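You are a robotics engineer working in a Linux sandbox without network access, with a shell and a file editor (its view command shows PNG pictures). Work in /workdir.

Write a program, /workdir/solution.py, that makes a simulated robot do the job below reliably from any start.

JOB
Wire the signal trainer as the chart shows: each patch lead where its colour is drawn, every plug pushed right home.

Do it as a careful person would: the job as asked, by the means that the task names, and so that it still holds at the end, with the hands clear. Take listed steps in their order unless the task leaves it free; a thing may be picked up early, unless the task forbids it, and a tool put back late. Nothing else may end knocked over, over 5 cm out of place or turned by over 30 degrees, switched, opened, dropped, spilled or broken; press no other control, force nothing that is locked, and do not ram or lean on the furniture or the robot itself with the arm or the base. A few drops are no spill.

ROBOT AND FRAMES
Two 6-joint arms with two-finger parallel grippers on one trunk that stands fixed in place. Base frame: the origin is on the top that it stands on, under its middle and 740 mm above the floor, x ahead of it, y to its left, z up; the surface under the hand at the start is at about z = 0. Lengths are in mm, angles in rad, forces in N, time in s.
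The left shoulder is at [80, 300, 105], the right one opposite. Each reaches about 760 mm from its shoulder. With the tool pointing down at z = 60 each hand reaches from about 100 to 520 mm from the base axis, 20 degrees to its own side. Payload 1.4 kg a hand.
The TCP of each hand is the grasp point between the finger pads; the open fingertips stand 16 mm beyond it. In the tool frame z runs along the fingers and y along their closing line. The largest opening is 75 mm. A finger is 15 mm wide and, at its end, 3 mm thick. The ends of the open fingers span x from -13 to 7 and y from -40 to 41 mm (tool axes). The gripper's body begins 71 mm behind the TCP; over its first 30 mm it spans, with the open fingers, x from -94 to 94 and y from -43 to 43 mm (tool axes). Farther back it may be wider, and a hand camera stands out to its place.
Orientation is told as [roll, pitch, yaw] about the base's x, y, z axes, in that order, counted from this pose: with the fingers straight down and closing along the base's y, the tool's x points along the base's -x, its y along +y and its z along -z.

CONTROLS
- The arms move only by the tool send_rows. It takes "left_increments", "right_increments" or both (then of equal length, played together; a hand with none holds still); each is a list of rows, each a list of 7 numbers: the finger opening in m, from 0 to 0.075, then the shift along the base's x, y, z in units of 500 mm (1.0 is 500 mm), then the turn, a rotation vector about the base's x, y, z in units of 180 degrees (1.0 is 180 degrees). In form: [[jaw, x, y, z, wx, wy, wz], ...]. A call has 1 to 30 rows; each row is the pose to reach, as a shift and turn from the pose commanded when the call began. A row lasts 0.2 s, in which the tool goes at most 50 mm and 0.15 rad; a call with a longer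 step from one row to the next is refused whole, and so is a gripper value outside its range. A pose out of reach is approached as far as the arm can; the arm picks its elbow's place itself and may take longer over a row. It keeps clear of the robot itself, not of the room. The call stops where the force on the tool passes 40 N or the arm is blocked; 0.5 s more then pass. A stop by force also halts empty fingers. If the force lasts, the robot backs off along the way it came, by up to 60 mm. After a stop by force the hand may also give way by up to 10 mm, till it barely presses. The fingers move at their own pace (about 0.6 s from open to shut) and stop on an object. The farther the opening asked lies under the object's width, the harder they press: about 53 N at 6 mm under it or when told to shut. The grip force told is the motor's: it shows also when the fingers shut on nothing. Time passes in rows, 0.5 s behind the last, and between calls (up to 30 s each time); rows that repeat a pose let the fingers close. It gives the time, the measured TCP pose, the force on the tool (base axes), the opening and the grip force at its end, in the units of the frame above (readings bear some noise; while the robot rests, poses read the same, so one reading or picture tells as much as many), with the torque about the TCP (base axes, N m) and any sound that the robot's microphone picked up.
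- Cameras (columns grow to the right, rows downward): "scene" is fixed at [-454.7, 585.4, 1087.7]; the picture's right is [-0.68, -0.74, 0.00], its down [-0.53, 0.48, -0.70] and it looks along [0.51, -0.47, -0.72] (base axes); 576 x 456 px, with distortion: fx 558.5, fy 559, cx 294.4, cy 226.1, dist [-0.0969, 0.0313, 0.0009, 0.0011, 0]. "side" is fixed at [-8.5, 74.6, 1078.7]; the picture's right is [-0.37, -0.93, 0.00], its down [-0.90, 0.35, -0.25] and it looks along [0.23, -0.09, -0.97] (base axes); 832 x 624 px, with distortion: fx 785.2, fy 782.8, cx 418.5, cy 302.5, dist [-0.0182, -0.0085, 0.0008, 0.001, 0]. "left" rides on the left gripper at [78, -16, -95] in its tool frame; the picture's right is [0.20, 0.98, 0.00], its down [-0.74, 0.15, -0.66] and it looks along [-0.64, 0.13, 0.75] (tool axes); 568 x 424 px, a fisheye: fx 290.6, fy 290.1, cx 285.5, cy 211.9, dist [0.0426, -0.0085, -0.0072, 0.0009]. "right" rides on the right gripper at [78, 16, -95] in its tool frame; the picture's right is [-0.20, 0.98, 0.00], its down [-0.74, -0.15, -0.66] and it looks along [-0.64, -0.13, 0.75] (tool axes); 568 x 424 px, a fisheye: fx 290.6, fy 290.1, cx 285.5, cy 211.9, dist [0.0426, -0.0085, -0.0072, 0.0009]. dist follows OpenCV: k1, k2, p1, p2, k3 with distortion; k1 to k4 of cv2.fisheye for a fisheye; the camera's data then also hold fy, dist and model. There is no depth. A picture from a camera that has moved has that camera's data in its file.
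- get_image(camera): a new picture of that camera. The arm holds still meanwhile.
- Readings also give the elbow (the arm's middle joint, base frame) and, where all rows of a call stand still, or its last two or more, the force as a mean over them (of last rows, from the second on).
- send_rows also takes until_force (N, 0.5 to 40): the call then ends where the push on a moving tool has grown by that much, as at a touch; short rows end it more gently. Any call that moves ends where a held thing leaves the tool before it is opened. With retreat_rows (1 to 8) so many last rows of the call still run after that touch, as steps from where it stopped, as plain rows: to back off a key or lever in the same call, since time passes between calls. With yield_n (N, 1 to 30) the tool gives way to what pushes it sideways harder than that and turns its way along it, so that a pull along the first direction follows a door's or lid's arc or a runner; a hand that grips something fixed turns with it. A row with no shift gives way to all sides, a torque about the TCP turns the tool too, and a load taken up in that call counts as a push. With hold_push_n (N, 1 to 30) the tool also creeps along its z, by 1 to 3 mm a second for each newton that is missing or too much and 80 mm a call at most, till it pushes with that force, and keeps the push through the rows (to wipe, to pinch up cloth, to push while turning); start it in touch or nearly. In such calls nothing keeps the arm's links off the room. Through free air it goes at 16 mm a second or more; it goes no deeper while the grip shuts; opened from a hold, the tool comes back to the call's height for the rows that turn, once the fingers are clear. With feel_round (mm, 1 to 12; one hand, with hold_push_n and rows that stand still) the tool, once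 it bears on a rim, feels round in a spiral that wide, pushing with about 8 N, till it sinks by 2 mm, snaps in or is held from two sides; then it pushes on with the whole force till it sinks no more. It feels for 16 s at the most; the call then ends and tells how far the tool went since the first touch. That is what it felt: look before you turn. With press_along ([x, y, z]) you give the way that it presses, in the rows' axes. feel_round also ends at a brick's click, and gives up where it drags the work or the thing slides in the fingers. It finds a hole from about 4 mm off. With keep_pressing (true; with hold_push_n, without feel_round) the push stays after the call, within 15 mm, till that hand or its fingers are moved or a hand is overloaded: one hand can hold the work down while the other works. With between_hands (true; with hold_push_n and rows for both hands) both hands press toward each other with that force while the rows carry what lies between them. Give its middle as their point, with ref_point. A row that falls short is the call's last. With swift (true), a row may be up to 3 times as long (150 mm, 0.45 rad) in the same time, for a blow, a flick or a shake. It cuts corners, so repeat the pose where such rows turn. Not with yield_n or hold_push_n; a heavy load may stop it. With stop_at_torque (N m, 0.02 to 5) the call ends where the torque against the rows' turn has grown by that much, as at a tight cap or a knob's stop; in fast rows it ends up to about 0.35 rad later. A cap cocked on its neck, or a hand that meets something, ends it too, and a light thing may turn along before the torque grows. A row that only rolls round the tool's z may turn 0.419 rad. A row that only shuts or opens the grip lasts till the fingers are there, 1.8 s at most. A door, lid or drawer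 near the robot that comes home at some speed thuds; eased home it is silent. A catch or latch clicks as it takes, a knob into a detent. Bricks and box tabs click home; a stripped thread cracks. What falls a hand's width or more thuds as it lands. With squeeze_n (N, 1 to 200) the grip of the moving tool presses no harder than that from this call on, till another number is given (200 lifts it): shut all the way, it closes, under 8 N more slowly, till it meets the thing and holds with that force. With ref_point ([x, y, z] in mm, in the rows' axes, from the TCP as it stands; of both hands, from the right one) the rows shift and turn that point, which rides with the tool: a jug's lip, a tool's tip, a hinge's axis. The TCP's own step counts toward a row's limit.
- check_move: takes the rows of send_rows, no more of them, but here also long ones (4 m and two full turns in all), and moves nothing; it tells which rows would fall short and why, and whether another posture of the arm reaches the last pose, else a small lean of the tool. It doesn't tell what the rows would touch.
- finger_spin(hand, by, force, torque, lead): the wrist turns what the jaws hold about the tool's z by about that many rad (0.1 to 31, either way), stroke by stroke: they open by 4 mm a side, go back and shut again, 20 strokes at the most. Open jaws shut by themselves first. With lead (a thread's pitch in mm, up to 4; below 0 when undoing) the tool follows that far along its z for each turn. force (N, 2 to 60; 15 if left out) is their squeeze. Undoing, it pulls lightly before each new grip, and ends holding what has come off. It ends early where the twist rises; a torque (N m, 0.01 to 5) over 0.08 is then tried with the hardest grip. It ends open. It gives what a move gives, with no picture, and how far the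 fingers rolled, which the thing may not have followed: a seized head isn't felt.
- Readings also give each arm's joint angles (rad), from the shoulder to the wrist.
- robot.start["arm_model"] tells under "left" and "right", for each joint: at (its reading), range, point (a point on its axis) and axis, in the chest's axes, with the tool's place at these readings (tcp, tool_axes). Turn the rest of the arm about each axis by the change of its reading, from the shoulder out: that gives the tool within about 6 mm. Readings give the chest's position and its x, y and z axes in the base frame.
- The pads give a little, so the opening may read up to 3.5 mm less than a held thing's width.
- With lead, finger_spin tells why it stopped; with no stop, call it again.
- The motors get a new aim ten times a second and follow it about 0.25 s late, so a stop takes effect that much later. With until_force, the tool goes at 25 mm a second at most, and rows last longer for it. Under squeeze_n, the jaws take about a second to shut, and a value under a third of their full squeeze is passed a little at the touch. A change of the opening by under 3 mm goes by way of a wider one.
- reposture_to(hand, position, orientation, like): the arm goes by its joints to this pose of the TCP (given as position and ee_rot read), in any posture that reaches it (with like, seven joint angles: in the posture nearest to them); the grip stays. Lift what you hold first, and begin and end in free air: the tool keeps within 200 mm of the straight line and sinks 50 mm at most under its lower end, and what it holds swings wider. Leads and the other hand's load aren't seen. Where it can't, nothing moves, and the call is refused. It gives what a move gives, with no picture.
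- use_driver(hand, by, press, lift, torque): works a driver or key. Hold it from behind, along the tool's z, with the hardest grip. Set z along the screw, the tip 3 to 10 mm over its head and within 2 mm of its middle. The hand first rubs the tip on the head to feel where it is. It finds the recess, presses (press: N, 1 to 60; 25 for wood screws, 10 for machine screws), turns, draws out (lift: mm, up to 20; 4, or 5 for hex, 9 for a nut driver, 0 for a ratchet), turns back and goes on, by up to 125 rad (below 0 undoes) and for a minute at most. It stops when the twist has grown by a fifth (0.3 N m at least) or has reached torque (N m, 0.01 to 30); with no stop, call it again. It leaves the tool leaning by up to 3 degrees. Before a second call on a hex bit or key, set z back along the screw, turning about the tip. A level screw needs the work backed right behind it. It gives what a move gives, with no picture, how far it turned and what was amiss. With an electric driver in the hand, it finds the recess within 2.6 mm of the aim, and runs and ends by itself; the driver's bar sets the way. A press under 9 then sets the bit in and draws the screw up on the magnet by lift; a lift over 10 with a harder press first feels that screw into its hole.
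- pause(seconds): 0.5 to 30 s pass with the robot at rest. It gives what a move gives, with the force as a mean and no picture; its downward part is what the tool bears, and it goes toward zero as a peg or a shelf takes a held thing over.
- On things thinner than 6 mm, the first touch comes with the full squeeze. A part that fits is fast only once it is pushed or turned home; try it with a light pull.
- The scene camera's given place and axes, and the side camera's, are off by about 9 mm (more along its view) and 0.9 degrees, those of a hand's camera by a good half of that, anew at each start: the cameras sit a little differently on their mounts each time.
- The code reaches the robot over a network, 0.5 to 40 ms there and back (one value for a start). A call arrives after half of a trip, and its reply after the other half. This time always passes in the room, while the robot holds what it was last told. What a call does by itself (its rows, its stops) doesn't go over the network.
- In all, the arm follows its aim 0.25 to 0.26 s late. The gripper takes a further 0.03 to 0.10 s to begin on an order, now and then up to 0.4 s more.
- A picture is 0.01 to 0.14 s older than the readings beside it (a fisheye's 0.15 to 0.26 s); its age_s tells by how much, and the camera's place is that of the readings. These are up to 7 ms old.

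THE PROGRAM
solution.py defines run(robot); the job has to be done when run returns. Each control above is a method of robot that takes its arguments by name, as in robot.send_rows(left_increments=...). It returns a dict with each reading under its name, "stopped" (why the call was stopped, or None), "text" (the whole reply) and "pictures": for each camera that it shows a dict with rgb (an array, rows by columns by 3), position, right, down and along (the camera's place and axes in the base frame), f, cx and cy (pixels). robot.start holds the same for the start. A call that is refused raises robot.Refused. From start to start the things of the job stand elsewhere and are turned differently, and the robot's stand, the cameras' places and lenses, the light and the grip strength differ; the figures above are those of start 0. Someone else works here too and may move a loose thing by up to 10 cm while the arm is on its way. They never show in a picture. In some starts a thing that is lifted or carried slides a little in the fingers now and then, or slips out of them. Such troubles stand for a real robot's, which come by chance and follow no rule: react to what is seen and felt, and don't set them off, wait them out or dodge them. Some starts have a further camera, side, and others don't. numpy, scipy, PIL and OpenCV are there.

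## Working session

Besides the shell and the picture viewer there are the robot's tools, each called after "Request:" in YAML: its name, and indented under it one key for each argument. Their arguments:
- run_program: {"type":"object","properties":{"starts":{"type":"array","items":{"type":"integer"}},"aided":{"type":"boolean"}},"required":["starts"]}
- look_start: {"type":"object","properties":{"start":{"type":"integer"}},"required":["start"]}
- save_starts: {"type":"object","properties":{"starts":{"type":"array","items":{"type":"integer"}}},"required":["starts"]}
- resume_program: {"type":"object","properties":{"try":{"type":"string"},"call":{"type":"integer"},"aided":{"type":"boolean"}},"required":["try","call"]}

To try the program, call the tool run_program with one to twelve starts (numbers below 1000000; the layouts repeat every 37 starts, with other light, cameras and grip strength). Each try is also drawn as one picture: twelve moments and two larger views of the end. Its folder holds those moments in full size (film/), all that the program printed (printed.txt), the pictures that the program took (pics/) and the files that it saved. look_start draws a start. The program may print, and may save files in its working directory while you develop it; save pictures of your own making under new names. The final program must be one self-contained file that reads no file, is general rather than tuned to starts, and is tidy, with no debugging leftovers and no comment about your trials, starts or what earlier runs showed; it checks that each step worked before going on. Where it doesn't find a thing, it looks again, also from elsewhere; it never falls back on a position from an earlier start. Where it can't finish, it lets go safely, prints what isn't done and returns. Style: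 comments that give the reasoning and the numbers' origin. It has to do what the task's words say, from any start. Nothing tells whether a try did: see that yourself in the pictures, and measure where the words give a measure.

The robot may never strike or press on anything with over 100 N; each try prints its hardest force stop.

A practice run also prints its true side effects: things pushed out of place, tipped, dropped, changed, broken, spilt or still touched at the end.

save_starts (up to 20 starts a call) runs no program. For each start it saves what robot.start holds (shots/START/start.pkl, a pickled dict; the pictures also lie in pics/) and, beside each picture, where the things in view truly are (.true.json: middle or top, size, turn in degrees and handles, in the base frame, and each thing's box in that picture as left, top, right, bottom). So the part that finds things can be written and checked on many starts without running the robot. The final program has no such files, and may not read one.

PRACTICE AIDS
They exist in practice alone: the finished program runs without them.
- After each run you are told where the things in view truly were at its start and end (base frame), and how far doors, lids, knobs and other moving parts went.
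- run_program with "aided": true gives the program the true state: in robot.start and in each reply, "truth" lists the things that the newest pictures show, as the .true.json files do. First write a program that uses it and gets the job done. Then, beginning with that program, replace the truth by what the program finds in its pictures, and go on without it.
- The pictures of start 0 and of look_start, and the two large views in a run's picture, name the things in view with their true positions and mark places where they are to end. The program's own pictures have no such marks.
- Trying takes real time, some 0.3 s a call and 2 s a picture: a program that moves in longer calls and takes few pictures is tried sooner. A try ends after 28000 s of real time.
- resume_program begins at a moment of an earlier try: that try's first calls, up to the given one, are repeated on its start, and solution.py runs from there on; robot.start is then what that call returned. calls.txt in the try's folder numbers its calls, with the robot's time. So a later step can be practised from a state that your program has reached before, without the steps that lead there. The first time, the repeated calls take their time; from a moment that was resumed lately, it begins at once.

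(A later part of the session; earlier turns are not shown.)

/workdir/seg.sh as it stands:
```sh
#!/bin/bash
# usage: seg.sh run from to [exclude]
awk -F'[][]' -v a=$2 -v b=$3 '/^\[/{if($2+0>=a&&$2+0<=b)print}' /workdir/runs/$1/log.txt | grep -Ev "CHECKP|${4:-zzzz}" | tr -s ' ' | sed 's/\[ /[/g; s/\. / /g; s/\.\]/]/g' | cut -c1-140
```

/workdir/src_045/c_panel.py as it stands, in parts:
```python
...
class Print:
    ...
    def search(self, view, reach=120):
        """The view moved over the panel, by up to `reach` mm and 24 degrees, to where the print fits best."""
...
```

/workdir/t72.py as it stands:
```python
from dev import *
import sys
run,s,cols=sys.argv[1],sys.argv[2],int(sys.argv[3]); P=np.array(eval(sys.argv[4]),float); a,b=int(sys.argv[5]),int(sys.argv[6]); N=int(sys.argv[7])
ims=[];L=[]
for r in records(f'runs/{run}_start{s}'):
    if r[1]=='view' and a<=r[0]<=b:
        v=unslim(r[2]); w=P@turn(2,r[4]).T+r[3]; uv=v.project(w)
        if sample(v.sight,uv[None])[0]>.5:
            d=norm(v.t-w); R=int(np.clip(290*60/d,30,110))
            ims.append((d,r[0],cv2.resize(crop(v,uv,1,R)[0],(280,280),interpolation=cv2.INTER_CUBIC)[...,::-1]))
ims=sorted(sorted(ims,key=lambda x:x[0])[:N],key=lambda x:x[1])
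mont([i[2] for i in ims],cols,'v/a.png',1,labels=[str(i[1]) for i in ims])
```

View /workdir/v/b.png

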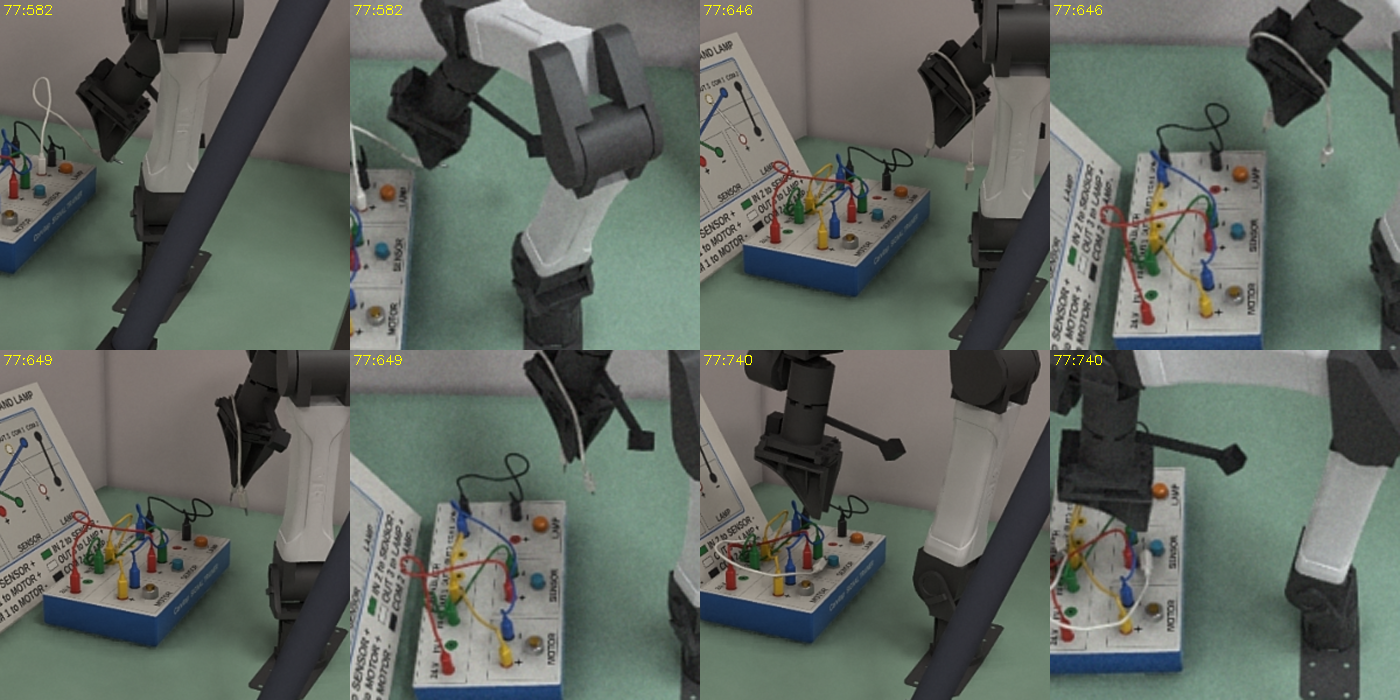

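View /workdir/v/a.png

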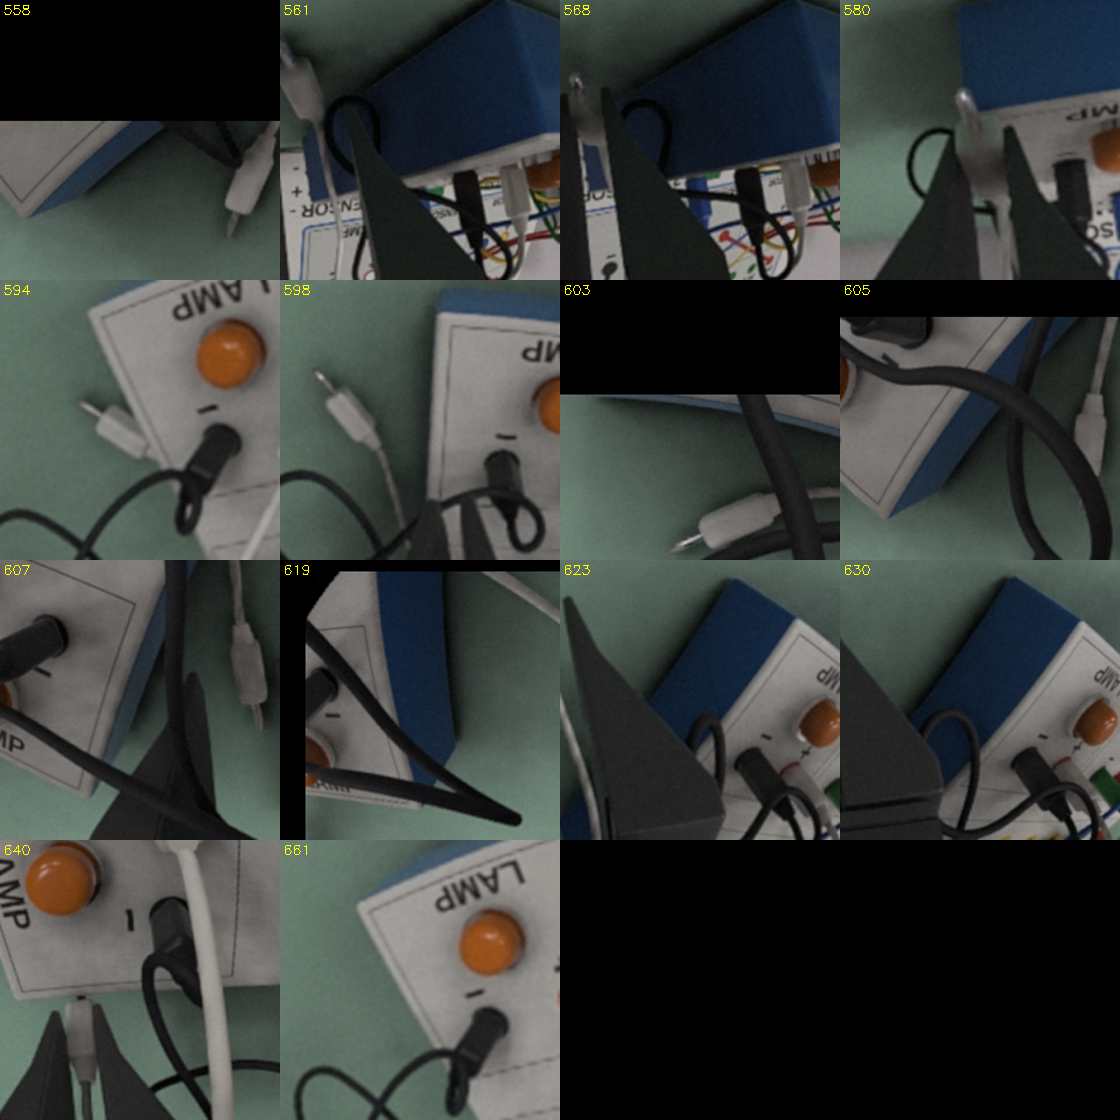

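```bash
cd /workdir && grep -a "plugs white" runs/045_start77/log.txt | awk -F'[][]' '$2>660' | grep -ao "^\[[0-9]*\]\|q0\.[0-9]*!* \[[-0-9 ]* \(5\|6\|7\)[0-9]\] [-0-9]*" | tr '\n' ' ' | sed 's/ \[\([0-9]*\)\] /\n[\1] /g' | grep q | cut -c1-200 | head -40; python3 t72.py 045 77 6 "(-86,21,59)" 665 1864 12; cp v/a.png v/b.png;  python3 t72.py 045 77 6 "(20,-25,63)" 665 1864 12; python3 - <<'E'
import cv2,numpy as np
a,b=cv2.imread('/workdir/v/a.png'),cv2.imread('/workdir/v/b.png'); print(a.shape,b.shape); w=max(a.shape[1],b.shape[1])
cv2.imwrite('/workdir/v/a.png',np.vstack([np.pad(i,((0,0),(0,w-i.shape[1]),(0,0))) for i in (b,a)]))
E
```

```text
[728] q0.71 [-16 130  59] 28
[734] q0.71 [-86  21  59] -82
[1406] q0.76 [-84 -30  60] -108 q0.70 [-86  25  61] -88
[1646] [1650] q0.70 [-87  21  59] -83
[1732] q0.71 [-9 -2 60] -65
[1803] [1811] q0.69 [-9 -1 60] -65
(560, 1680, 3) (560, 1680, 3)
```

View /workdir/v/a.png

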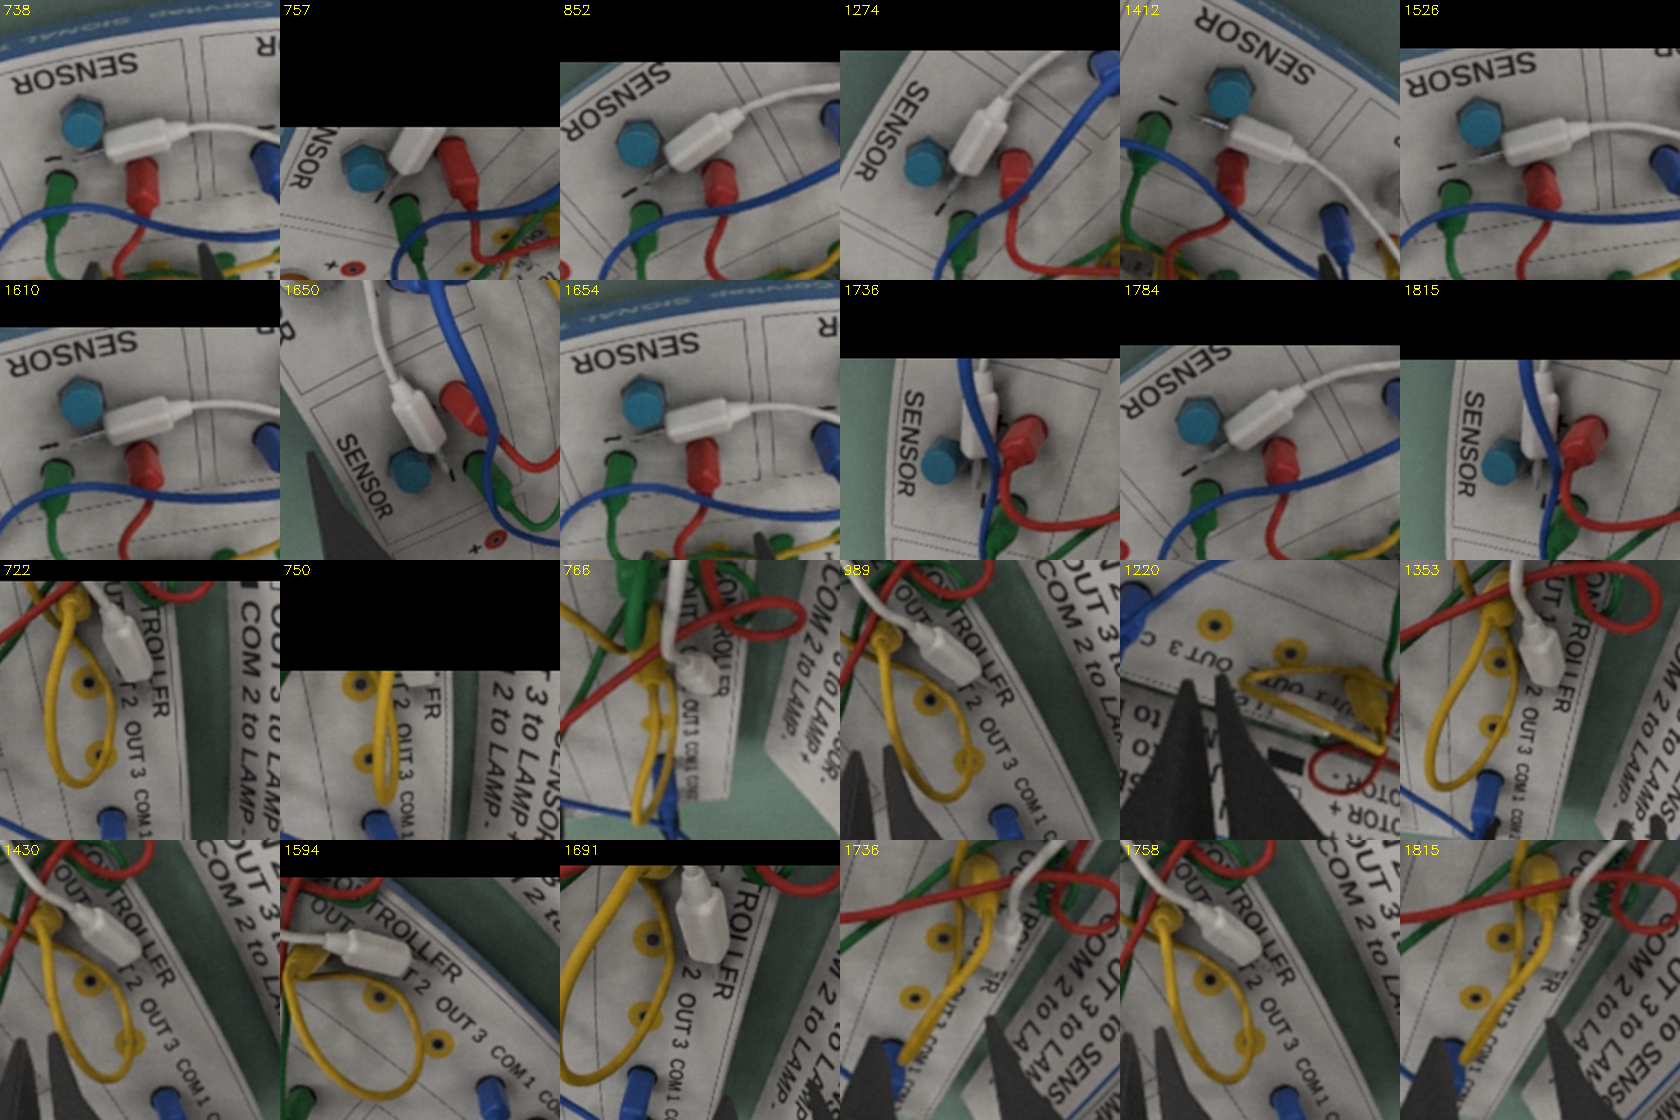

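```bash
cd /workdir && ./seg.sh 045_start95 1075 1600 "rises|way |sight|stroke|pull |press|pivot [0-9]|down|plans" | cut -c1-200 | head -130
```

```text
[1075] plugs white q0.78! [-194 -172 17] -139 d23 r-30 q0.42 [-148 -153 8] -142 d-4 r-19
[1075] == MOVE white right cost 1.96 8.21 at [-194.1 -171.7 16.9] to [-247.9 -55.5 6 ] open 20 along -18.03
[1089] over it [-0.6 0.7 -0.4] q 0.73 of 0.78
[1094] got 9.3 32.3
[1115] plugs white q0.73 [-251 -51 8] 178 d4 r26 q0.40 [-142 -122 7] -57 d-6 r1
[1118] plugs white q0.81! [-248 -48 28] -169 q0.80! [-246 -46 15] -170 d19 r32 q0.42 [-50 -153 7] 139 d-1 r12
[1118] == PLAN white 5 left cost 0.81 2.0 slant 61.27 at [-245.8 -45.7 15.3] open 28.0 roll 0.0
[1120] over it [0.1 -1.7 0.1] q 0.71 of 0.80
[1127] gripped [0.5 -2 0 ] 11.7 6.0
[1129] taken [5.4 -0 6.3] 61 truth [4.6 1.5 13.5] 68
[1141] pivoted at [-134.3 0 78.1] wound, spare [148.9 94.3]
[1142] held [-0.6 0 11 ] 16 -> [-0.6 0 11 ] 16 sc -11 far -4@-58 w 11.7 truth [-9.6 2.2 24.7] 29
[1142] travel left spare -1 to [-161.3 0 65.3]
[1156] pivoted at [-141.5 0 76.5] wound, spare [-40.9 167.3]
[1157] held [1 0 9.8] 26 -> [2.5 0.4 12 ] 29 sc 34 far 40@48 w 11.7 truth [0.6 -1.9 20.4] 77
[1164] hover [-2.8 0.3 -6.4] side 87.14 wound, spare [-81.6 190.9]
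[1165] held [2.5 0.4 12 ] 29 -> [2.5 0.4 12 ] 29 sc -4 far 9@14 w 10.8 truth [-6.2 -2.3 23 ] 78
[1172] peck 1.47 [-2.7 2 -6.6] [-4.4 2.1 3.6]
[1180] STUCK (np.float64(65.0), 56)
[1187] held [6.8 -0.8 3.2] 29 -> [6.8 -0.8 3.2] 29 sc 7 far 21@42 w 10.8 truth [1.8 -1.6 18.7] -24
[1194] peck 0.24 [2.3 -2.2 3.7] [-5 7.8 9.3]
[1202] STUCK (np.float64(63.0), 62)
[1209] held [3.2 0.2 10.5] 29 -> [3.2 0.2 10.5] 29 sc -1 far 3@39 w 10.8 truth [-4.7 -1.3 21.1] 89
[1213] peck 0.51 [-2 0.8 -7.8] [-1.9 2.1 1.8]
[1221] STUCK (np.float64(60.0), 69)
[1228] outside
[1244] trainer [-0.1 0.7 -0.1] [0]
[1250] plugs white q0.85 [-222 -51 12] -164 d19 r13 q0.41 [-152 -76 6] -48 q0.35 [-144 -94 7] 138 d1 r16
[1254] plugs white q0.69! [-220 -50 15] -164 d19 r28 q0.44 [-148 -31 8] -42 d6 r10 q0.37 [-195 -39 7] 31
[1254] == PLAN white 5 left cost 1.53 7.57 slant 71.44 at [-219.9 -50.2 15.2] open 28.0 roll 0.0
[1256] over it [0.7 -0.6 1.4] q 0.67 of 0.69
[1267] gripped [0.8 -2.3 0.1] 16.5 7.2
[1275] gripped [0.6 -3.8 3.6] 11.7 6.9
[1277] taken [5.7 -0 4.6] 71 truth [-4.7 1.8 16.1] 74
[1293] pivoted at [-134.1 31.5 78.3] wound, spare [141 67.2]
[1294] held [1.5 0 10 ] 31 -> [1.5 0 10 ] 31 sc -8 far -2@44 w 11.7 truth [-9 2.8 15 ] 61
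[1301] pivoted at [-134.1 63 78.3] wound, spare [131.7 59.5]
[1302] held [-0.4 0 10.8] 20 -> [-0.4 0 10.8] 20 sc 2 far 2@18 w 11.7 truth [-11 2.8 16.9] 45
[1308] hover [-1.6 6.4 1.2] side 97.14 wound, spare [-89.2 183.5]
[1309] held [-0.4 0 10.8] 20 -> [-0.4 0 10.8] 20 sc -15 far 1@3 w 10.8 truth [-17 -5.3 17.8] 44
[1313] peck 0.55 [0 -0.2 -7.3] [-4 3.3 3.3]
[1321] STUCK (np.float64(69.0), 25)
[1334] STUCK (np.float64(69.0), 28)
[1335] == STIR 20
[1347] peck 0.29 [-1.5 -1.4 -6.6] [-2 1.9 3.1]
[1351] held [3.6 -0.9 3.4] 20 -> [3.6 -0.9 3.4] 20 sc 1 far 6@15 w 10.8 truth [-11.9 -3.9 17.2] -7
[1356] peck 0.32 [-0.8 -0.2 0.2] [-7 8.5 6.9]
[1360] held [2.7 -0.7 5 ] 20 -> [2.7 -0.7 5 ] 20 sc 1 far 6@24 w 10.8 truth [-16.7 -5.2 18.3] 48
[1363] peck 0.34 [-1.2 -0.3 -0.8] [-3.2 3.4 4.2]
[1367] held [2.6 -0.7 5.2] 20 -> [2.6 -0.7 5.2] 20 sc -9 far 1@-7 w 10.8 truth [-14.9 -3.9 19.3] 49
[1370] peck 0.39 [-0.9 -0.6 -3.2] [0 2.3 3.5]
[1372] == STIR 30
[1378] held [4.1 -1.1 2.3] 20 -> [4.1 -1.1 2.3] 20 sc -13 far 5@6 w 10.8 truth [-11.8 -5.7 16.8] -5
[1384] peck 0.55 [-1.3 -0.1 1.9] [-6.8 8.5 5.5]
[1388] held [2.1 -0.6 6.1] 20 -> [2.1 -0.6 6.1] 20 sc -8 far -0@0 w 10.8 truth [-11.3 -3.8 17.6] -11
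[1392] peck 0.14 [-1.1 0.2 -3.3] [-0.8 2.1 7.5]
[1396] held [3.7 -1 3.1] 20 -> [3.7 -1 3.1] 20 sc -14 far -3@2 w 10.8 truth [-11.2 -5.3 17.5] -9
[1400] peck 0.5 [-0.8 -0.9 -1.4] [-4.3 4 3.7]
[1404] held [4 -1.1 2.6] 20 -> [4 -1.1 2.6] 20 sc 3 far 9@19 w 10.8 truth [-10.9 -3.7 17.2] -7
[1409] peck 0.27 [0.2 1.5 1 ] [-7.5 9.9 7.4]
[1411] == STIR 40
[1417] held [2.6 -0.7 5.1] 20 -> [2.6 -0.7 5.1] 20 sc -7 far 1@-4 w 10.8 truth [-16 -5.8 18.3] 49
[1423] peck 0.22 [-1.2 0.2 -3.2] [-4.7 4.7 6.3]
[1427] held [4.1 -1.1 2.3] 20 -> [4.1 -1.1 2.3] 20 sc 4 far 5@18 w 10.8 truth [-16.2 -4.6 18.4] 48
[1434] peck 1.83 [1.2 -2.4 2.1] [-3.7 5 4 ]
[1438] held [2 -0.6 6.4] 20 -> [2 -0.6 6.4] 20 sc -4 far 1@21 w 10.8 truth [-11.6 -5.8 17.2] -9
[1445] peck 0.32 [-0.5 -0.4 -1.2] [-2.5 0.8 4.5]
[1449] held [2.1 -0.6 6.2] 20 -> [2.1 -0.6 6.2] 20 sc -6 far 1@-1 w 10.8 truth [-11.4 -4.6 16.5] -7
[1454] peck 0.55 [0.2 1.9 -0.9] [-7 8.1 5.1]
[1456] == STIR 20
[1461] SETBACK the plug did not go into socket OUT 3
[1463] outside
[1481] trainer [0.1 0.3 -0.1] [0]
[1485] plugs white q0.54 [-155 -45 7] -53 q0.51 [22 -233 10] 167 d-20 r-2 q0.41 [35 -241 7] -168
[1488] plugs white q0.76 [-157 -42 8] -53 d-5 r-4 q0.47 [-132 -128 6] -75 q0.40 [-134 -76 6] 123
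[1502] plugs white q0.81! [-150 -40 6] -57 q0.44 [-124 -30 8] -39 d-3 r35 q0.37 [-160 -10 10] -143 d-21 r-8
[1502] == PLAN white 5 right cost 3.95 6.49 slant 60.11 at [-149.9 -40.4 6.1] open 28.0 roll 0.0
[1505] over it [-3.5 -1 -0.8] q 0.44 of 0.81
[1516] gripped [-0.7 -1.4 0.3] 14.7 2.0
[1516] SETBACK the plug was not gripped by its sides
[1518] outside
[1525] trainer [0.2 0.1 -0.2] [0]
[1525] == REHANG white
[1545] == EXAMINED 6 {5: (0, [], 'b77'), 12: (9, [1.25, 2.25, -0.25], 'r50')}
[1549] about it [1.7 2.4 4.3] [1 -1.3 4.1]
[1550] about it [1 2.1 0.8] [1.2 -1.4 3.5]
[1551] gripped it 10.8
[1554] heard pop
[1561] outside
[1564] hang [-110 -250.8 0 ] [-112.8 -248.2 489.6] [53.2 -22.3 71.5 146.1 208.7 12 ]
[1566] outside
[1569] hang [-110 -250.8 0 ] [-111.3 -252.3 332.3] [41.2 -61.5 168 109.7 195.4 18.7]
[1571] outside
[1573] hang [-88.6 -162.8 25.8] [-84.2 -159.5 228.2] [75.8 -36.2 182.4 110.3 209.2 57 ]
[1575] outside
[1577] hover [-0.4 -2.6 3.7] side -188.76 wound, spare None
[1578] held [4.2 -0 15 ] 24 -> [4.2 -0 15 ] 24 sc 1 far 13@-74 w 10.8 truth [1 -2.3 18.9] 24
[1583] peck 0.51 [0.1 -0.1 -9.1] [-2 -4 4.7]
[1585] heard snap
[1588] HOME grip [5.8 -0.2 16.1] 22 side 2 tip err [-0.8 -0.8 -1.4]
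[1590] == SEATED white 12
[1592] == CAP 11
```

```bash
cd /workdir && for s in 38 41 43 50 56 60 76 77 83 85 95 98; do python3 - $s <<'E'
import re,sys
s=sys.argv[1]; col=None; prev=''
for l in open(f'/workdir/runs/045_start{s}/log.txt',errors='ignore'):
    m=re.search(r'== PLAN (\w+) (\d+) (\w+).*slant (-?\d+)',l)
    if m: col=m.groups()
    if ' pivot 8' in l: last=re.search(r'pivot 8 (\S+) short (\S+) (\S+)',l).groups()
    if 'pivoted at' in prev and ' held ' in l and col[0] in('white','black'):
        print(s,col[0][:3],col[1],col[2][0],col[3],'F',*last,re.search(r'wound, spare (.*)',prev).group(1),re.sub(r'\s+',' ',l.strip())[:130])
    prev=l
E
done | cut -c1-190
```

```text
38 bla 7 r -55 F 2.17 0.37 7.52 [  4.4 275. ] [662] held [ 8.4 0. 14.4] 19 -> [ 4.6 0.1 16.7] 4 sc 23 far 34@4 w 11.8
38 bla 7 r -55 F 0.11 0.99 1.99 [  3.3 275. ] [671] held [ 7.2 0.1 15. ] 19 -> [ 5.3 0.4 13.4] 11 sc 16 far 15@4 w 11.8
38 bla 13 r -65 F 0.32 1.05 -1.22 [-168.5   57.2] [736] held [ 8.7 0. 13.8] 18 -> [ 1. -0.6 12. ] -24 sc -5 far 11@-24 w 11.8
38 bla 13 r -65 F 2.7 1.82 1.4 [-167.4   60.8] [745] held [ 8. -0.6 9.2] 17 -> [ 6.8 -0.3 8.5] 17 sc 23 far 23@17 w 11.8
38 whi 12 r -51 F 2.42 1.26 0.88 [  3.3 275. ] [791] held [ 8. 0. 11.] 18 -> [ 8.7 0.7 13.7] 20 sc 54 far 55@21 w 11.8 truth [ 9.8 -4.6 15.3] 22
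38 whi 12 l -50 F 2.18 0.67 12.76 [-60.1 275. ] [1016] held [9.7 0. 9.9] 29 -> [9.4 0.2 6.8] 24 sc 57 far 57@21 w 11.8 truth [14.1 -3. 6.9] 22
38 whi 12 l -50 F 1.79 0.04 6.5 [-69.7 275. ] [1026] held [10.4 0.2 5.8] 30 -> [10.7 0.3 6.7] 38 sc 35 far 44@40 w 11.8 truth [16. -3. 5.] 36
38 whi 12 l -50 F 0.84 1.14 3.0 [ 81.2 275. ] [1038] held [9.8 0.3 7.4] 32 -> [9.9 0.1 6. ] 27 sc 28 far 27@21 w 11.8 truth [ 6.4 2.1 10. ] 15
38 whi 12 r 98 F 3.99 -1.15 2.76 [205.6 275. ] [1095] held [-1.6 0. 19.4] 13 -> [-4.2 0.1 21.1] 23 sc 29 far 31@23 w 11.8 truth [-0.7 0.5 20.6] 22
38 whi 5 r 80 F 3.24 -2.68 0.11 [139.  108.8] [1186] held [-2. 0. 20.9] 11 -> [-1.1 0.3 22. ] 10 sc 49 far 49@7 w 11.8 truth [ 1.4 0.1 23.6] 9
41 bla 7 r 75 F 2.45 -2.84 -4.44 [ 13.1 275. ] [581] held [-1.1 0. 21.2] 16 -> [-3.9 0.1 20. ] 13 sc 42 far 40@13 w 11.9
41 bla 13 r -60 F 2.64 -0.17 -1.78 [-171.3   63.7] [653] held [ 8.8 0. 14.3] 20 -> [ 6.8 -0.3 13.1] 19 sc 30 far 31@19 w 11.9
41 bla 13 r 89 F 1.46 -2.03 1.21 [157.7 275. ] [1014] held [-1.2 0. 20.8] 17 -> [-2.5 0.3 20. ] 13 sc 37 far 35@13 w 11.9
41 bla 7 r -60 F 2.83 -5.53 -5.34 [-162.1  121.4] [1148] held [10. 0. 12.5] 28 -> [-2.5 -0.4 9.4] -37 sc 1 far 17@-37 w 11.9
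41 bla 7 r -60 F 2.77 1.91 -1.1 [-161.1  148.1] [1160] held [ 6.4 -0.4 6.8] 17 -> [ 8.3 -0.7 8.1] 16 sc 9 far 8@18 w 11.9
41 whi 12 r 75 F 1.31 -2.43 -0.54 [ 15.6 275. ] [1216] held [-1. 0. 18.8] 17 -> [-3.6 0.1 17.2] 15 sc 35 far 37@6 w 11.9 truth [-3.1 -0.9 17.8] 18
41 whi 5 r -64 F 5.43 1.36 -2.2 [-143.7  119.5] [1279] held [ 8.6 0. 12.7] 18 -> [ 8.8 0.2 11.6] 16 sc 47 far 47@17 w 11.6 truth [ 8.9 1.5 13. ] 13
41 whi 5 r -60 F 0.55 0.75 -2.56 [-139.9  115.4] [1366] held [ 8.7 0. 11.7] 19 -> [-3.6 -0.3 7.5] -66 sc 5 far 11@-66 w 11.6 truth [ 3.2 -0.6 13.4] -50
41 whi 5 r 85 F 4.25 -13.71 0.1 [162.1  89.5] [1523] held [-2.1 0. 13.8] 11 -> [-2.1 0. 13.8] 11 sc -4 far 7@1 w 11.6 truth [-13.6 -1.5 22.4] 11
41 whi 5 r 65 F 2.97 -0.23 0.15 [162.6  81.3] [1579] held [ 0.6 0. 18.3] 25 -> [ 2.8 1. 18.4] 21 sc 11 far 13@15 w 11.6 truth [ 2.9 -0.2 24.7] 15
43 bla 7 r -50 F 2.35 0.02 4.11 [ 22.7 275. ] [705] held [ 9.1 0. 13.6] 25 -> [ 8.1 0.5 15.5] 29 sc 32 far 22@26 w 11.6
43 bla 13 r -55 F 0.52 1.45 1.92 [-153.1  155.2] [752] held [ 8.2 0. 18.6] 18 -> [ 6.5 -0. 20. ] 1 sc 14 far 25@1 w 11.6
43 bla 13 r -55 F 0.0 -6.61 0.82 [-140.   178.3] [760] held [11.1 -0. 17.4] 29 -> [ 3.6 -0.5 17.7] -37 sc -3 far 20@-37 w 11.6
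43 bla 13 r -55 F 0.95 -5.79 -4.34 [-125.2  178. ] [769] held [14.3 -0.5 14.4] 28 -> [11.2 -0.5 16.6] 27 sc 47 far 51@27 w 11.7
43 whi 5 r -54 F 2.08 -0.08 -1.39 [ 29.8 275. ] [830] held [ 7.7 0. 14.2] 15 -> [ 8.3 -0.1 13.8] 12 sc 53 far 51@14 w 11.7 truth [ 7.1 -0.7 13. ] 13
43 whi 12 r -64 F 2.57 1.49 -0.95 [-150.2   59.8] [886] held [ 8.7 0. 14. ] 18 -> [ 8.1 -0.2 13.8] 17 sc 61 far 62@19 w 11.7 truth [11.8 -0.3 13.6] 22
50 bla 7 r 59 F 0.94 -1.69 -4.98 [ 13.2 275. ] [600] held [-1.2 0. 23.2] 13 -> [-6. 0.7 27.8] 14 sc 33 far 35@14 w 11.8
50 bla 13 r -69 F 2.3 0.46 -0.25 [-159.3   57.9] [649] held [ 9. 0. 14.1] 19 -> [ 9. 0. 14.1] 19 sc 0 far 7@-53 w 11.8
50 whi 5 r 89 F 1.72 -0.6 2.12 [ 61.2 275. ] [708] held [-0.1 0. 20.2] 24 -> [-1.5 0.3 19.9] 24 sc 21 far 20@24 w 11.8 truth [ 1.4 -1.3 20.1] 24
50 whi 12 r -62 F 2.55 0.12 0.6 [-131.7   66.1] [764] held [9. 0. 4.1] 20 -> [10.3 0.4 5.2] 17 sc 10 far 14@17 w 11.8 truth [5.6 1.6 9.2] 28
50 whi 12 r -50 F 1.5 0.6 -1.51 [-154.   46.] [923] held [ 8.1 0. 17.4] 19 -> [ 7. 0.5 17.1] 20 sc 51 far 52@20 w 11.8 truth [ 8.1 1.4 16.6] 16
56 bla 7 r 74 F 1.89 -0.35 -4.5 [-241.6  275. ] [738] held [-1.3 0. 21.2] 15 -> [-3.6 0.3 19.8] 12 sc 28 far 32@5 w 11.8
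56 bla 13 r -60 F 3.07 -2.17 -2.03 [190.5  58.5] [789] held [ 9.3 0. 17.6] 23 -> [ 7.4 -1.5 16.6] 18 sc 18 far 19@17 w 11.8
56 whi 12 r 69 F 2.59 -3.4 -1.05 [ -5.6 275. ] [840] held [-1.1 0. 18.7] 15 -> [-3.4 0.4 18.7] 18 sc 19 far 16@6 w 11.8 truth [-4.4 -1.2 21.9] 10
56 whi 5 r -55 F 2.65 1.87 -1.25 [-120.8  133.7] [989] held [ 8.9 0. 13.6] 22 -> [ 8.7 -0.5 14.1] 21 sc 49 far 50@21 w 11.5 truth [12.7 -1.1 14.9] 16
60 bla 7 r -50 F 2.68 -0.64 -0.97 [ 12.2 275. ] [557] held [ 8.4 0. 14.6] 21 -> [ 8.2 -1.2 14.9] 24 sc 30 far 30@24 w 11.8
60 bla 13 r -55 F 1.88 -7.08 -0.51 [-149.2  174.2] [619] held [ 9.9 0. 17.5] 29 -> [10.4 -1.4 17.3] 28 sc 26 far 23@25 w 11.8
60 whi 12 r 60 F 1.99 -0.01 -0.58 [ -1.4 275. ] [688] held [ 0.1 0. 19.4] 20 -> [-3.8 -0.2 16.4] 18 sc 23 far 24@18 w 11.8 truth [-4.4 -3.2 18.5] 21
60 whi 5 r 90 F 0.41 -0.85 2.55 [147.1 113.6] [785] held [-1.6 0. 13.6] 14 -> [0. 0.7 7.1] 87 sc 13 far 22@87 w 11.8 truth [-5.1 -3.8 12.8] 85
60 whi 5 r 90 F 3.54 -1.52 -0.92 [138.8 117.9] [794] held [-7.7 0.7 16.4] 13 -> [-8.4 -0.5 14.3] 9 sc 7 far 8@-1 w 11.8 truth [-14.5 -3.2 14. ] 22
60 whi 5 r -56 F 5.5 8.22 -7.81 [-157.4  108.1] [1025] held [7.5 0. 4. ] 13 -> [7.5 0. 4. ] 13 sc 2 far 3@-69 w 11.8 truth [12.1 -6.2 16. ] 10
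60 whi 5 r -56 F 5.5 12.91 15.35 [-150.1  143.8] [1034] held [6.3 0. 3.3] 7 -> [12. 0.2 12.5] 7 sc 23 far 29@7 w 11.8 truth [11.4 -4.5 16.7] 8
76 bla 7 r -56 F 2.19 1.3 -1.9 [ 18.6 275. ] [625] held [ 9.1 0. 14.7] 23 -> [10.7 0.3 18.4] 31 sc 22 far 21@31 w 11.8
76 bla 13 r -62 F 2.36 1.91 2.68 [-167.7   64.5] [675] held [8.4 0. 7. ] 17 -> [ 8.2 -0.7 5.7] 15 sc 13 far 13@15 w 11.8
76 whi 12 r -55 F 2.21 0.04 -0.59 [  1.9 275. ] [722] held [ 8.5 0. 13. ] 20 -> [ 9.6 0. 14.1] 20 sc 51 far 51@20 w 11.8 truth [10.1 0.6 14.3] 21
76 whi 5 r -54 F 0.41 0.3 -3.11 [-160.4  113.7] [768] held [ 9.4 0. 13.1] 25 -> [ 9.5 0.3 12.9] 24 sc 13 far 10@19 w 11.8 truth [ 9.7 -0.7 6.4] -53
76 whi 5 r -54 F 0.0 -1.21 3.97 [-142.5  149.9] [777] held [ 9.8 0.3 12.6] 27 -> [10.3 -0.1 11.2] 9 sc 19 far 27@9 w 11.8 truth [ 2.3 -1.1 8.8] 70
76 whi 5 r 60 F 1.9 -1.24 -1.52 [160.4  96.8] [851] held [-0.4 0. 16.9] 18 -> [-0.4 0. 16.9] 18 sc -8 far -6@16 w 11.8 truth [-3.3 -2.1 21.2] 22
77 bla 7 r 79 F 2.07 -1.95 -7.21 [  0. 275.] [441] held [-1.8 0. 21.8] 12 -> [-3.9 0.3 21.6] 11 sc 36 far 42@9 w 11.8
77 bla 13 r -50 F 2.07 0.14 -0.91 [-179.4   50.2] [487] held [ 8.2 0. 16.9] 20 -> [ 6.9 -0.1 17.2] 26 sc 10 far 12@26 w 11.6
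77 whi 12 r 69 F 1.21 -1.32 -1.53 [-14.1 275. ] [533] held [-0.6 0. 18.7] 18 -> [-2. 0.3 18.7] 18 sc 24 far 24@18 w 11.8 truth [-2.2 -0.4 21.5] 18
77 whi 5 r -50 F 0.0 -1.22 5.39 [-139.2  131. ] [580] held [ 8.5 0. 12.5] 22 -> [-1.9 -0. 12. ] -71 sc 3 far 19@-71 w 11.8 truth [ 0.2 3.7 13.2] -44
77 whi 5 r 80 F 0.0 -2.74 8.36 [159.8 121.8] [640] held [-1.3 0. 20.2] 16 -> [-1.3 0. 20.2] 16 sc -10 far 5@-5 w 11.8 truth [-7.7 -2.2 20.6] 17
83 bla 7 r 100 F 0.26 1.57 -14.04 [ 44.3 275. ] [554] held [-0.1 0. 23.3] 22 -> [ 5. 0.2 11.6] 94 sc -0 far 47@94 w 11.8
83 bla 7 r 100 F 1.72 -0.43 -2.39 [ 23.6 275. ] [564] held [-1.7 0.2 21.7] 19 -> [-6.2 0.1 20.8] 21 sc 29 far 30@22 w 11.8
83 bla 13 r 80 F 1.61 -1.72 -4.43 [120.8 106. ] [635] held [-0.9 0. 21.7] 18 -> [-4.9 0.5 22.3] 20 sc 36 far 36@20 w 12.0
83 whi 12 r 59 F 1.56 -0.98 -5.79 [-20.7 275. ] [678] held [-0.1 0. 20.4] 19 -> [-1.8 0.3 20.2] 19 sc 31 far 33@18 w 11.8 truth [-1.1 -0.2 20.5] 19
83 whi 5 r 79 F 1.15 -2.71 0.33 [140.7 113.7] [726] held [-0.4 0. 20.2] 21 -> [-2.4 0.5 20.7] 20 sc 31 far 32@20 w 11.8 truth [-2. -0.9 21.4] 21
85 bla 7 r 89 F 1.14 0.56 -7.91 [ 11.7 275. ] [496] held [-0.4 0. 21.3] 21 -> [-4.4 -0.2 19.5] 22 sc 31 far 32@22 w 12.0
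85 bla 13 r -52 F 1.08 -0.34 0.69 [-177.5   61.9] [544] held [ 8.5 0. 15.9] 20 -> [ 7.5 -0.8 14.9] 20 sc 30 far 30@20 w 11.8
85 whi 12 r -54 F 4.03 0.35 3.06 [ 52.4 275. ] [644] held [9.2 0. 4.7] 24 -> [ 9.6 -0.8 3.9] 18 sc 34 far 39@19 w 11.8 truth [6. 0.4 5.3] 27
85 whi 5 r -54 F 0.22 1.06 0.21 [-143.9  119.6] [779] held [ 9.2 0. 12.9] 23 -> [ 4.6 -0.1 9.2] 45 sc 9 far 14@45 w 11.6 truth [ 1.5 -0.1 12.5] -51
85 whi 5 r -54 F 0.0 -1.64 2.54 [-21.3 156.2] [790] held [ 1.4 -0.1 11.4] 23 -> [ 1.4 -0.1 11.4] 23 sc -10 far 4@106 w 11.6 truth [-3.9 0.9 13.2] 76
85 whi 5 r -54 F 0.0 -0.73 1.63 [-147.2  132.1] [800] held [ 1.9 -0.1 11. ] 26 -> [ 3.8 -0.7 4.4] 58 sc 0 far 32@58 w 11.6 truth [-5.2 -1.4 12.9] 71
85 whi 5 r -65 F 0.71 1.68 0.0 [-124.7  138.8] [843] held [8.6 0. 9. ] 18 -> [ 8.5 -0.7 9. ] 16 sc 32 far 31@16 w 11.6 truth [ 8.2 -0.3 11.6] 14
95 bla 7 r -54 F 3.01 0.48 2.22 [  7.8 275. ] [595] held [ 9.2 0. 13.7] 24 -> [ 9.1 0.2 12.9] 23 sc 17 far 18@23 w 11.7
95 bla 13 r -42 F 2.99 -0.85 9.28 [-160.1  177. ] [647] held [8. 0. 7.6] 21 -> [1. 0.4 4.6] 20 sc 20 far 23@20 w 11.7
95 bla 13 r -50 F 1.2 1.54 -0.1 [-163.5   54.3] [804] held [ 8.8 0. 12.7] 23 -> [ 6.8 -0.4 12.7] 19 sc 24 far 24@19 w 11.7
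95 whi 12 r -65 F 0.8 1.97 0.27 [-135.9  275. ] [998] held [ 8.5 0. 13.6] 17 -> [11.6 0.4 15.4] 17 sc 45 far 45@17 w 11.7 truth [12.6 -1.9 17.9] 12
95 whi 5 l 61 F 3.85 -8.21 0.74 [148.9  94.3] [1142] held [-0.6 0. 11. ] 16 -> [-0.6 0. 11. ] 16 sc -11 far -4@-58 w 11.7 truth [-9.6 2.2 24.7] 29
95 whi 5 l 61 F 4.18 -0.69 0.21 [-40.9 167.3] [1157] held [1. 0. 9.8] 26 -> [ 2.5 0.4 12. ] 29 sc 34 far 40@48 w 11.7 truth [ 0.6 -1.9 20.4] 77
95 whi 5 l 71 F 5.5 7.9 2.11 [141.   67.2] [1294] held [ 1.5 0. 10. ] 31 -> [ 1.5 0. 10. ] 31 sc -8 far -2@44 w 11.7 truth [-9. 2.8 15. ] 61
95 whi 5 l 71 F 4.1 -0.22 -2.04 [131.7  59.5] [1302] held [-0.4 0. 10.8] 20 -> [-0.4 0. 10.8] 20 sc 2 far 2@18 w 11.7 truth [-11. 2.8 16.9] 45
98 bla 7 r 74 F 1.89 -0.79 2.34 [-12. 275.] [676] held [-0.6 0. 19. ] 19 -> [-4.3 -0.1 18.9] 19 sc 46 far 46@20 w 11.8
98 bla 13 r -50 F 2.93 -0.2 5.06 [-146.4  193.2] [727] held [ 8.3 0. 14.9] 20 -> [ 6.2 -0.2 13.4] 19 sc 15 far 14@17 w 11.8
98 whi 12 r 65 F 1.88 -0.67 -1.79 [ 79.8 275. ] [784] held [-0.3 0. 18.7] 19 -> [-3.4 0.4 17.9] 21 sc 22 far 22@21 w 12.0 truth [-4.9 -1.9 21.3] 24
98 whi 5 r -55 F 0.41 0.16 -3.61 [-147.3  122.9] [987] held [ 8.6 0. 12.5] 20 -> [12.3 0.1 12.7] 43 sc 10 far 29@43 w 11.6 truth [-0.4 -2.2 15. ] 118
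98 whi 5 r -55 F 0.0 -2.31 0.89 [-22.4 149.9] [997] held [ 8.4 0.1 15. ] 17 -> [19.4 0.4 5.9] 98 sc 9 far 16@98 w 11.6 truth [-4.4 -2.6 13.2] 67
98 whi 5 r -55 F 0.06 0.03 0.83 [  2.  152.7] [1007] held [12.9 0.4 16.6] 20 -> [12.9 0.4 16.6] 20 sc -13 far 5@-55 w 11.6 truth [-4.8 -2. 13.2] 69
98 whi 5 r 80 F 3.3 -6.04 1.9 [139.7 127. ] [1050] held [-1.3 0. 19.3] 16 -> [-2.5 0.3 18.9] 15 sc 26 far 25@15 w 11.8 truth [-6.8 -0.9 27.3] 17
```

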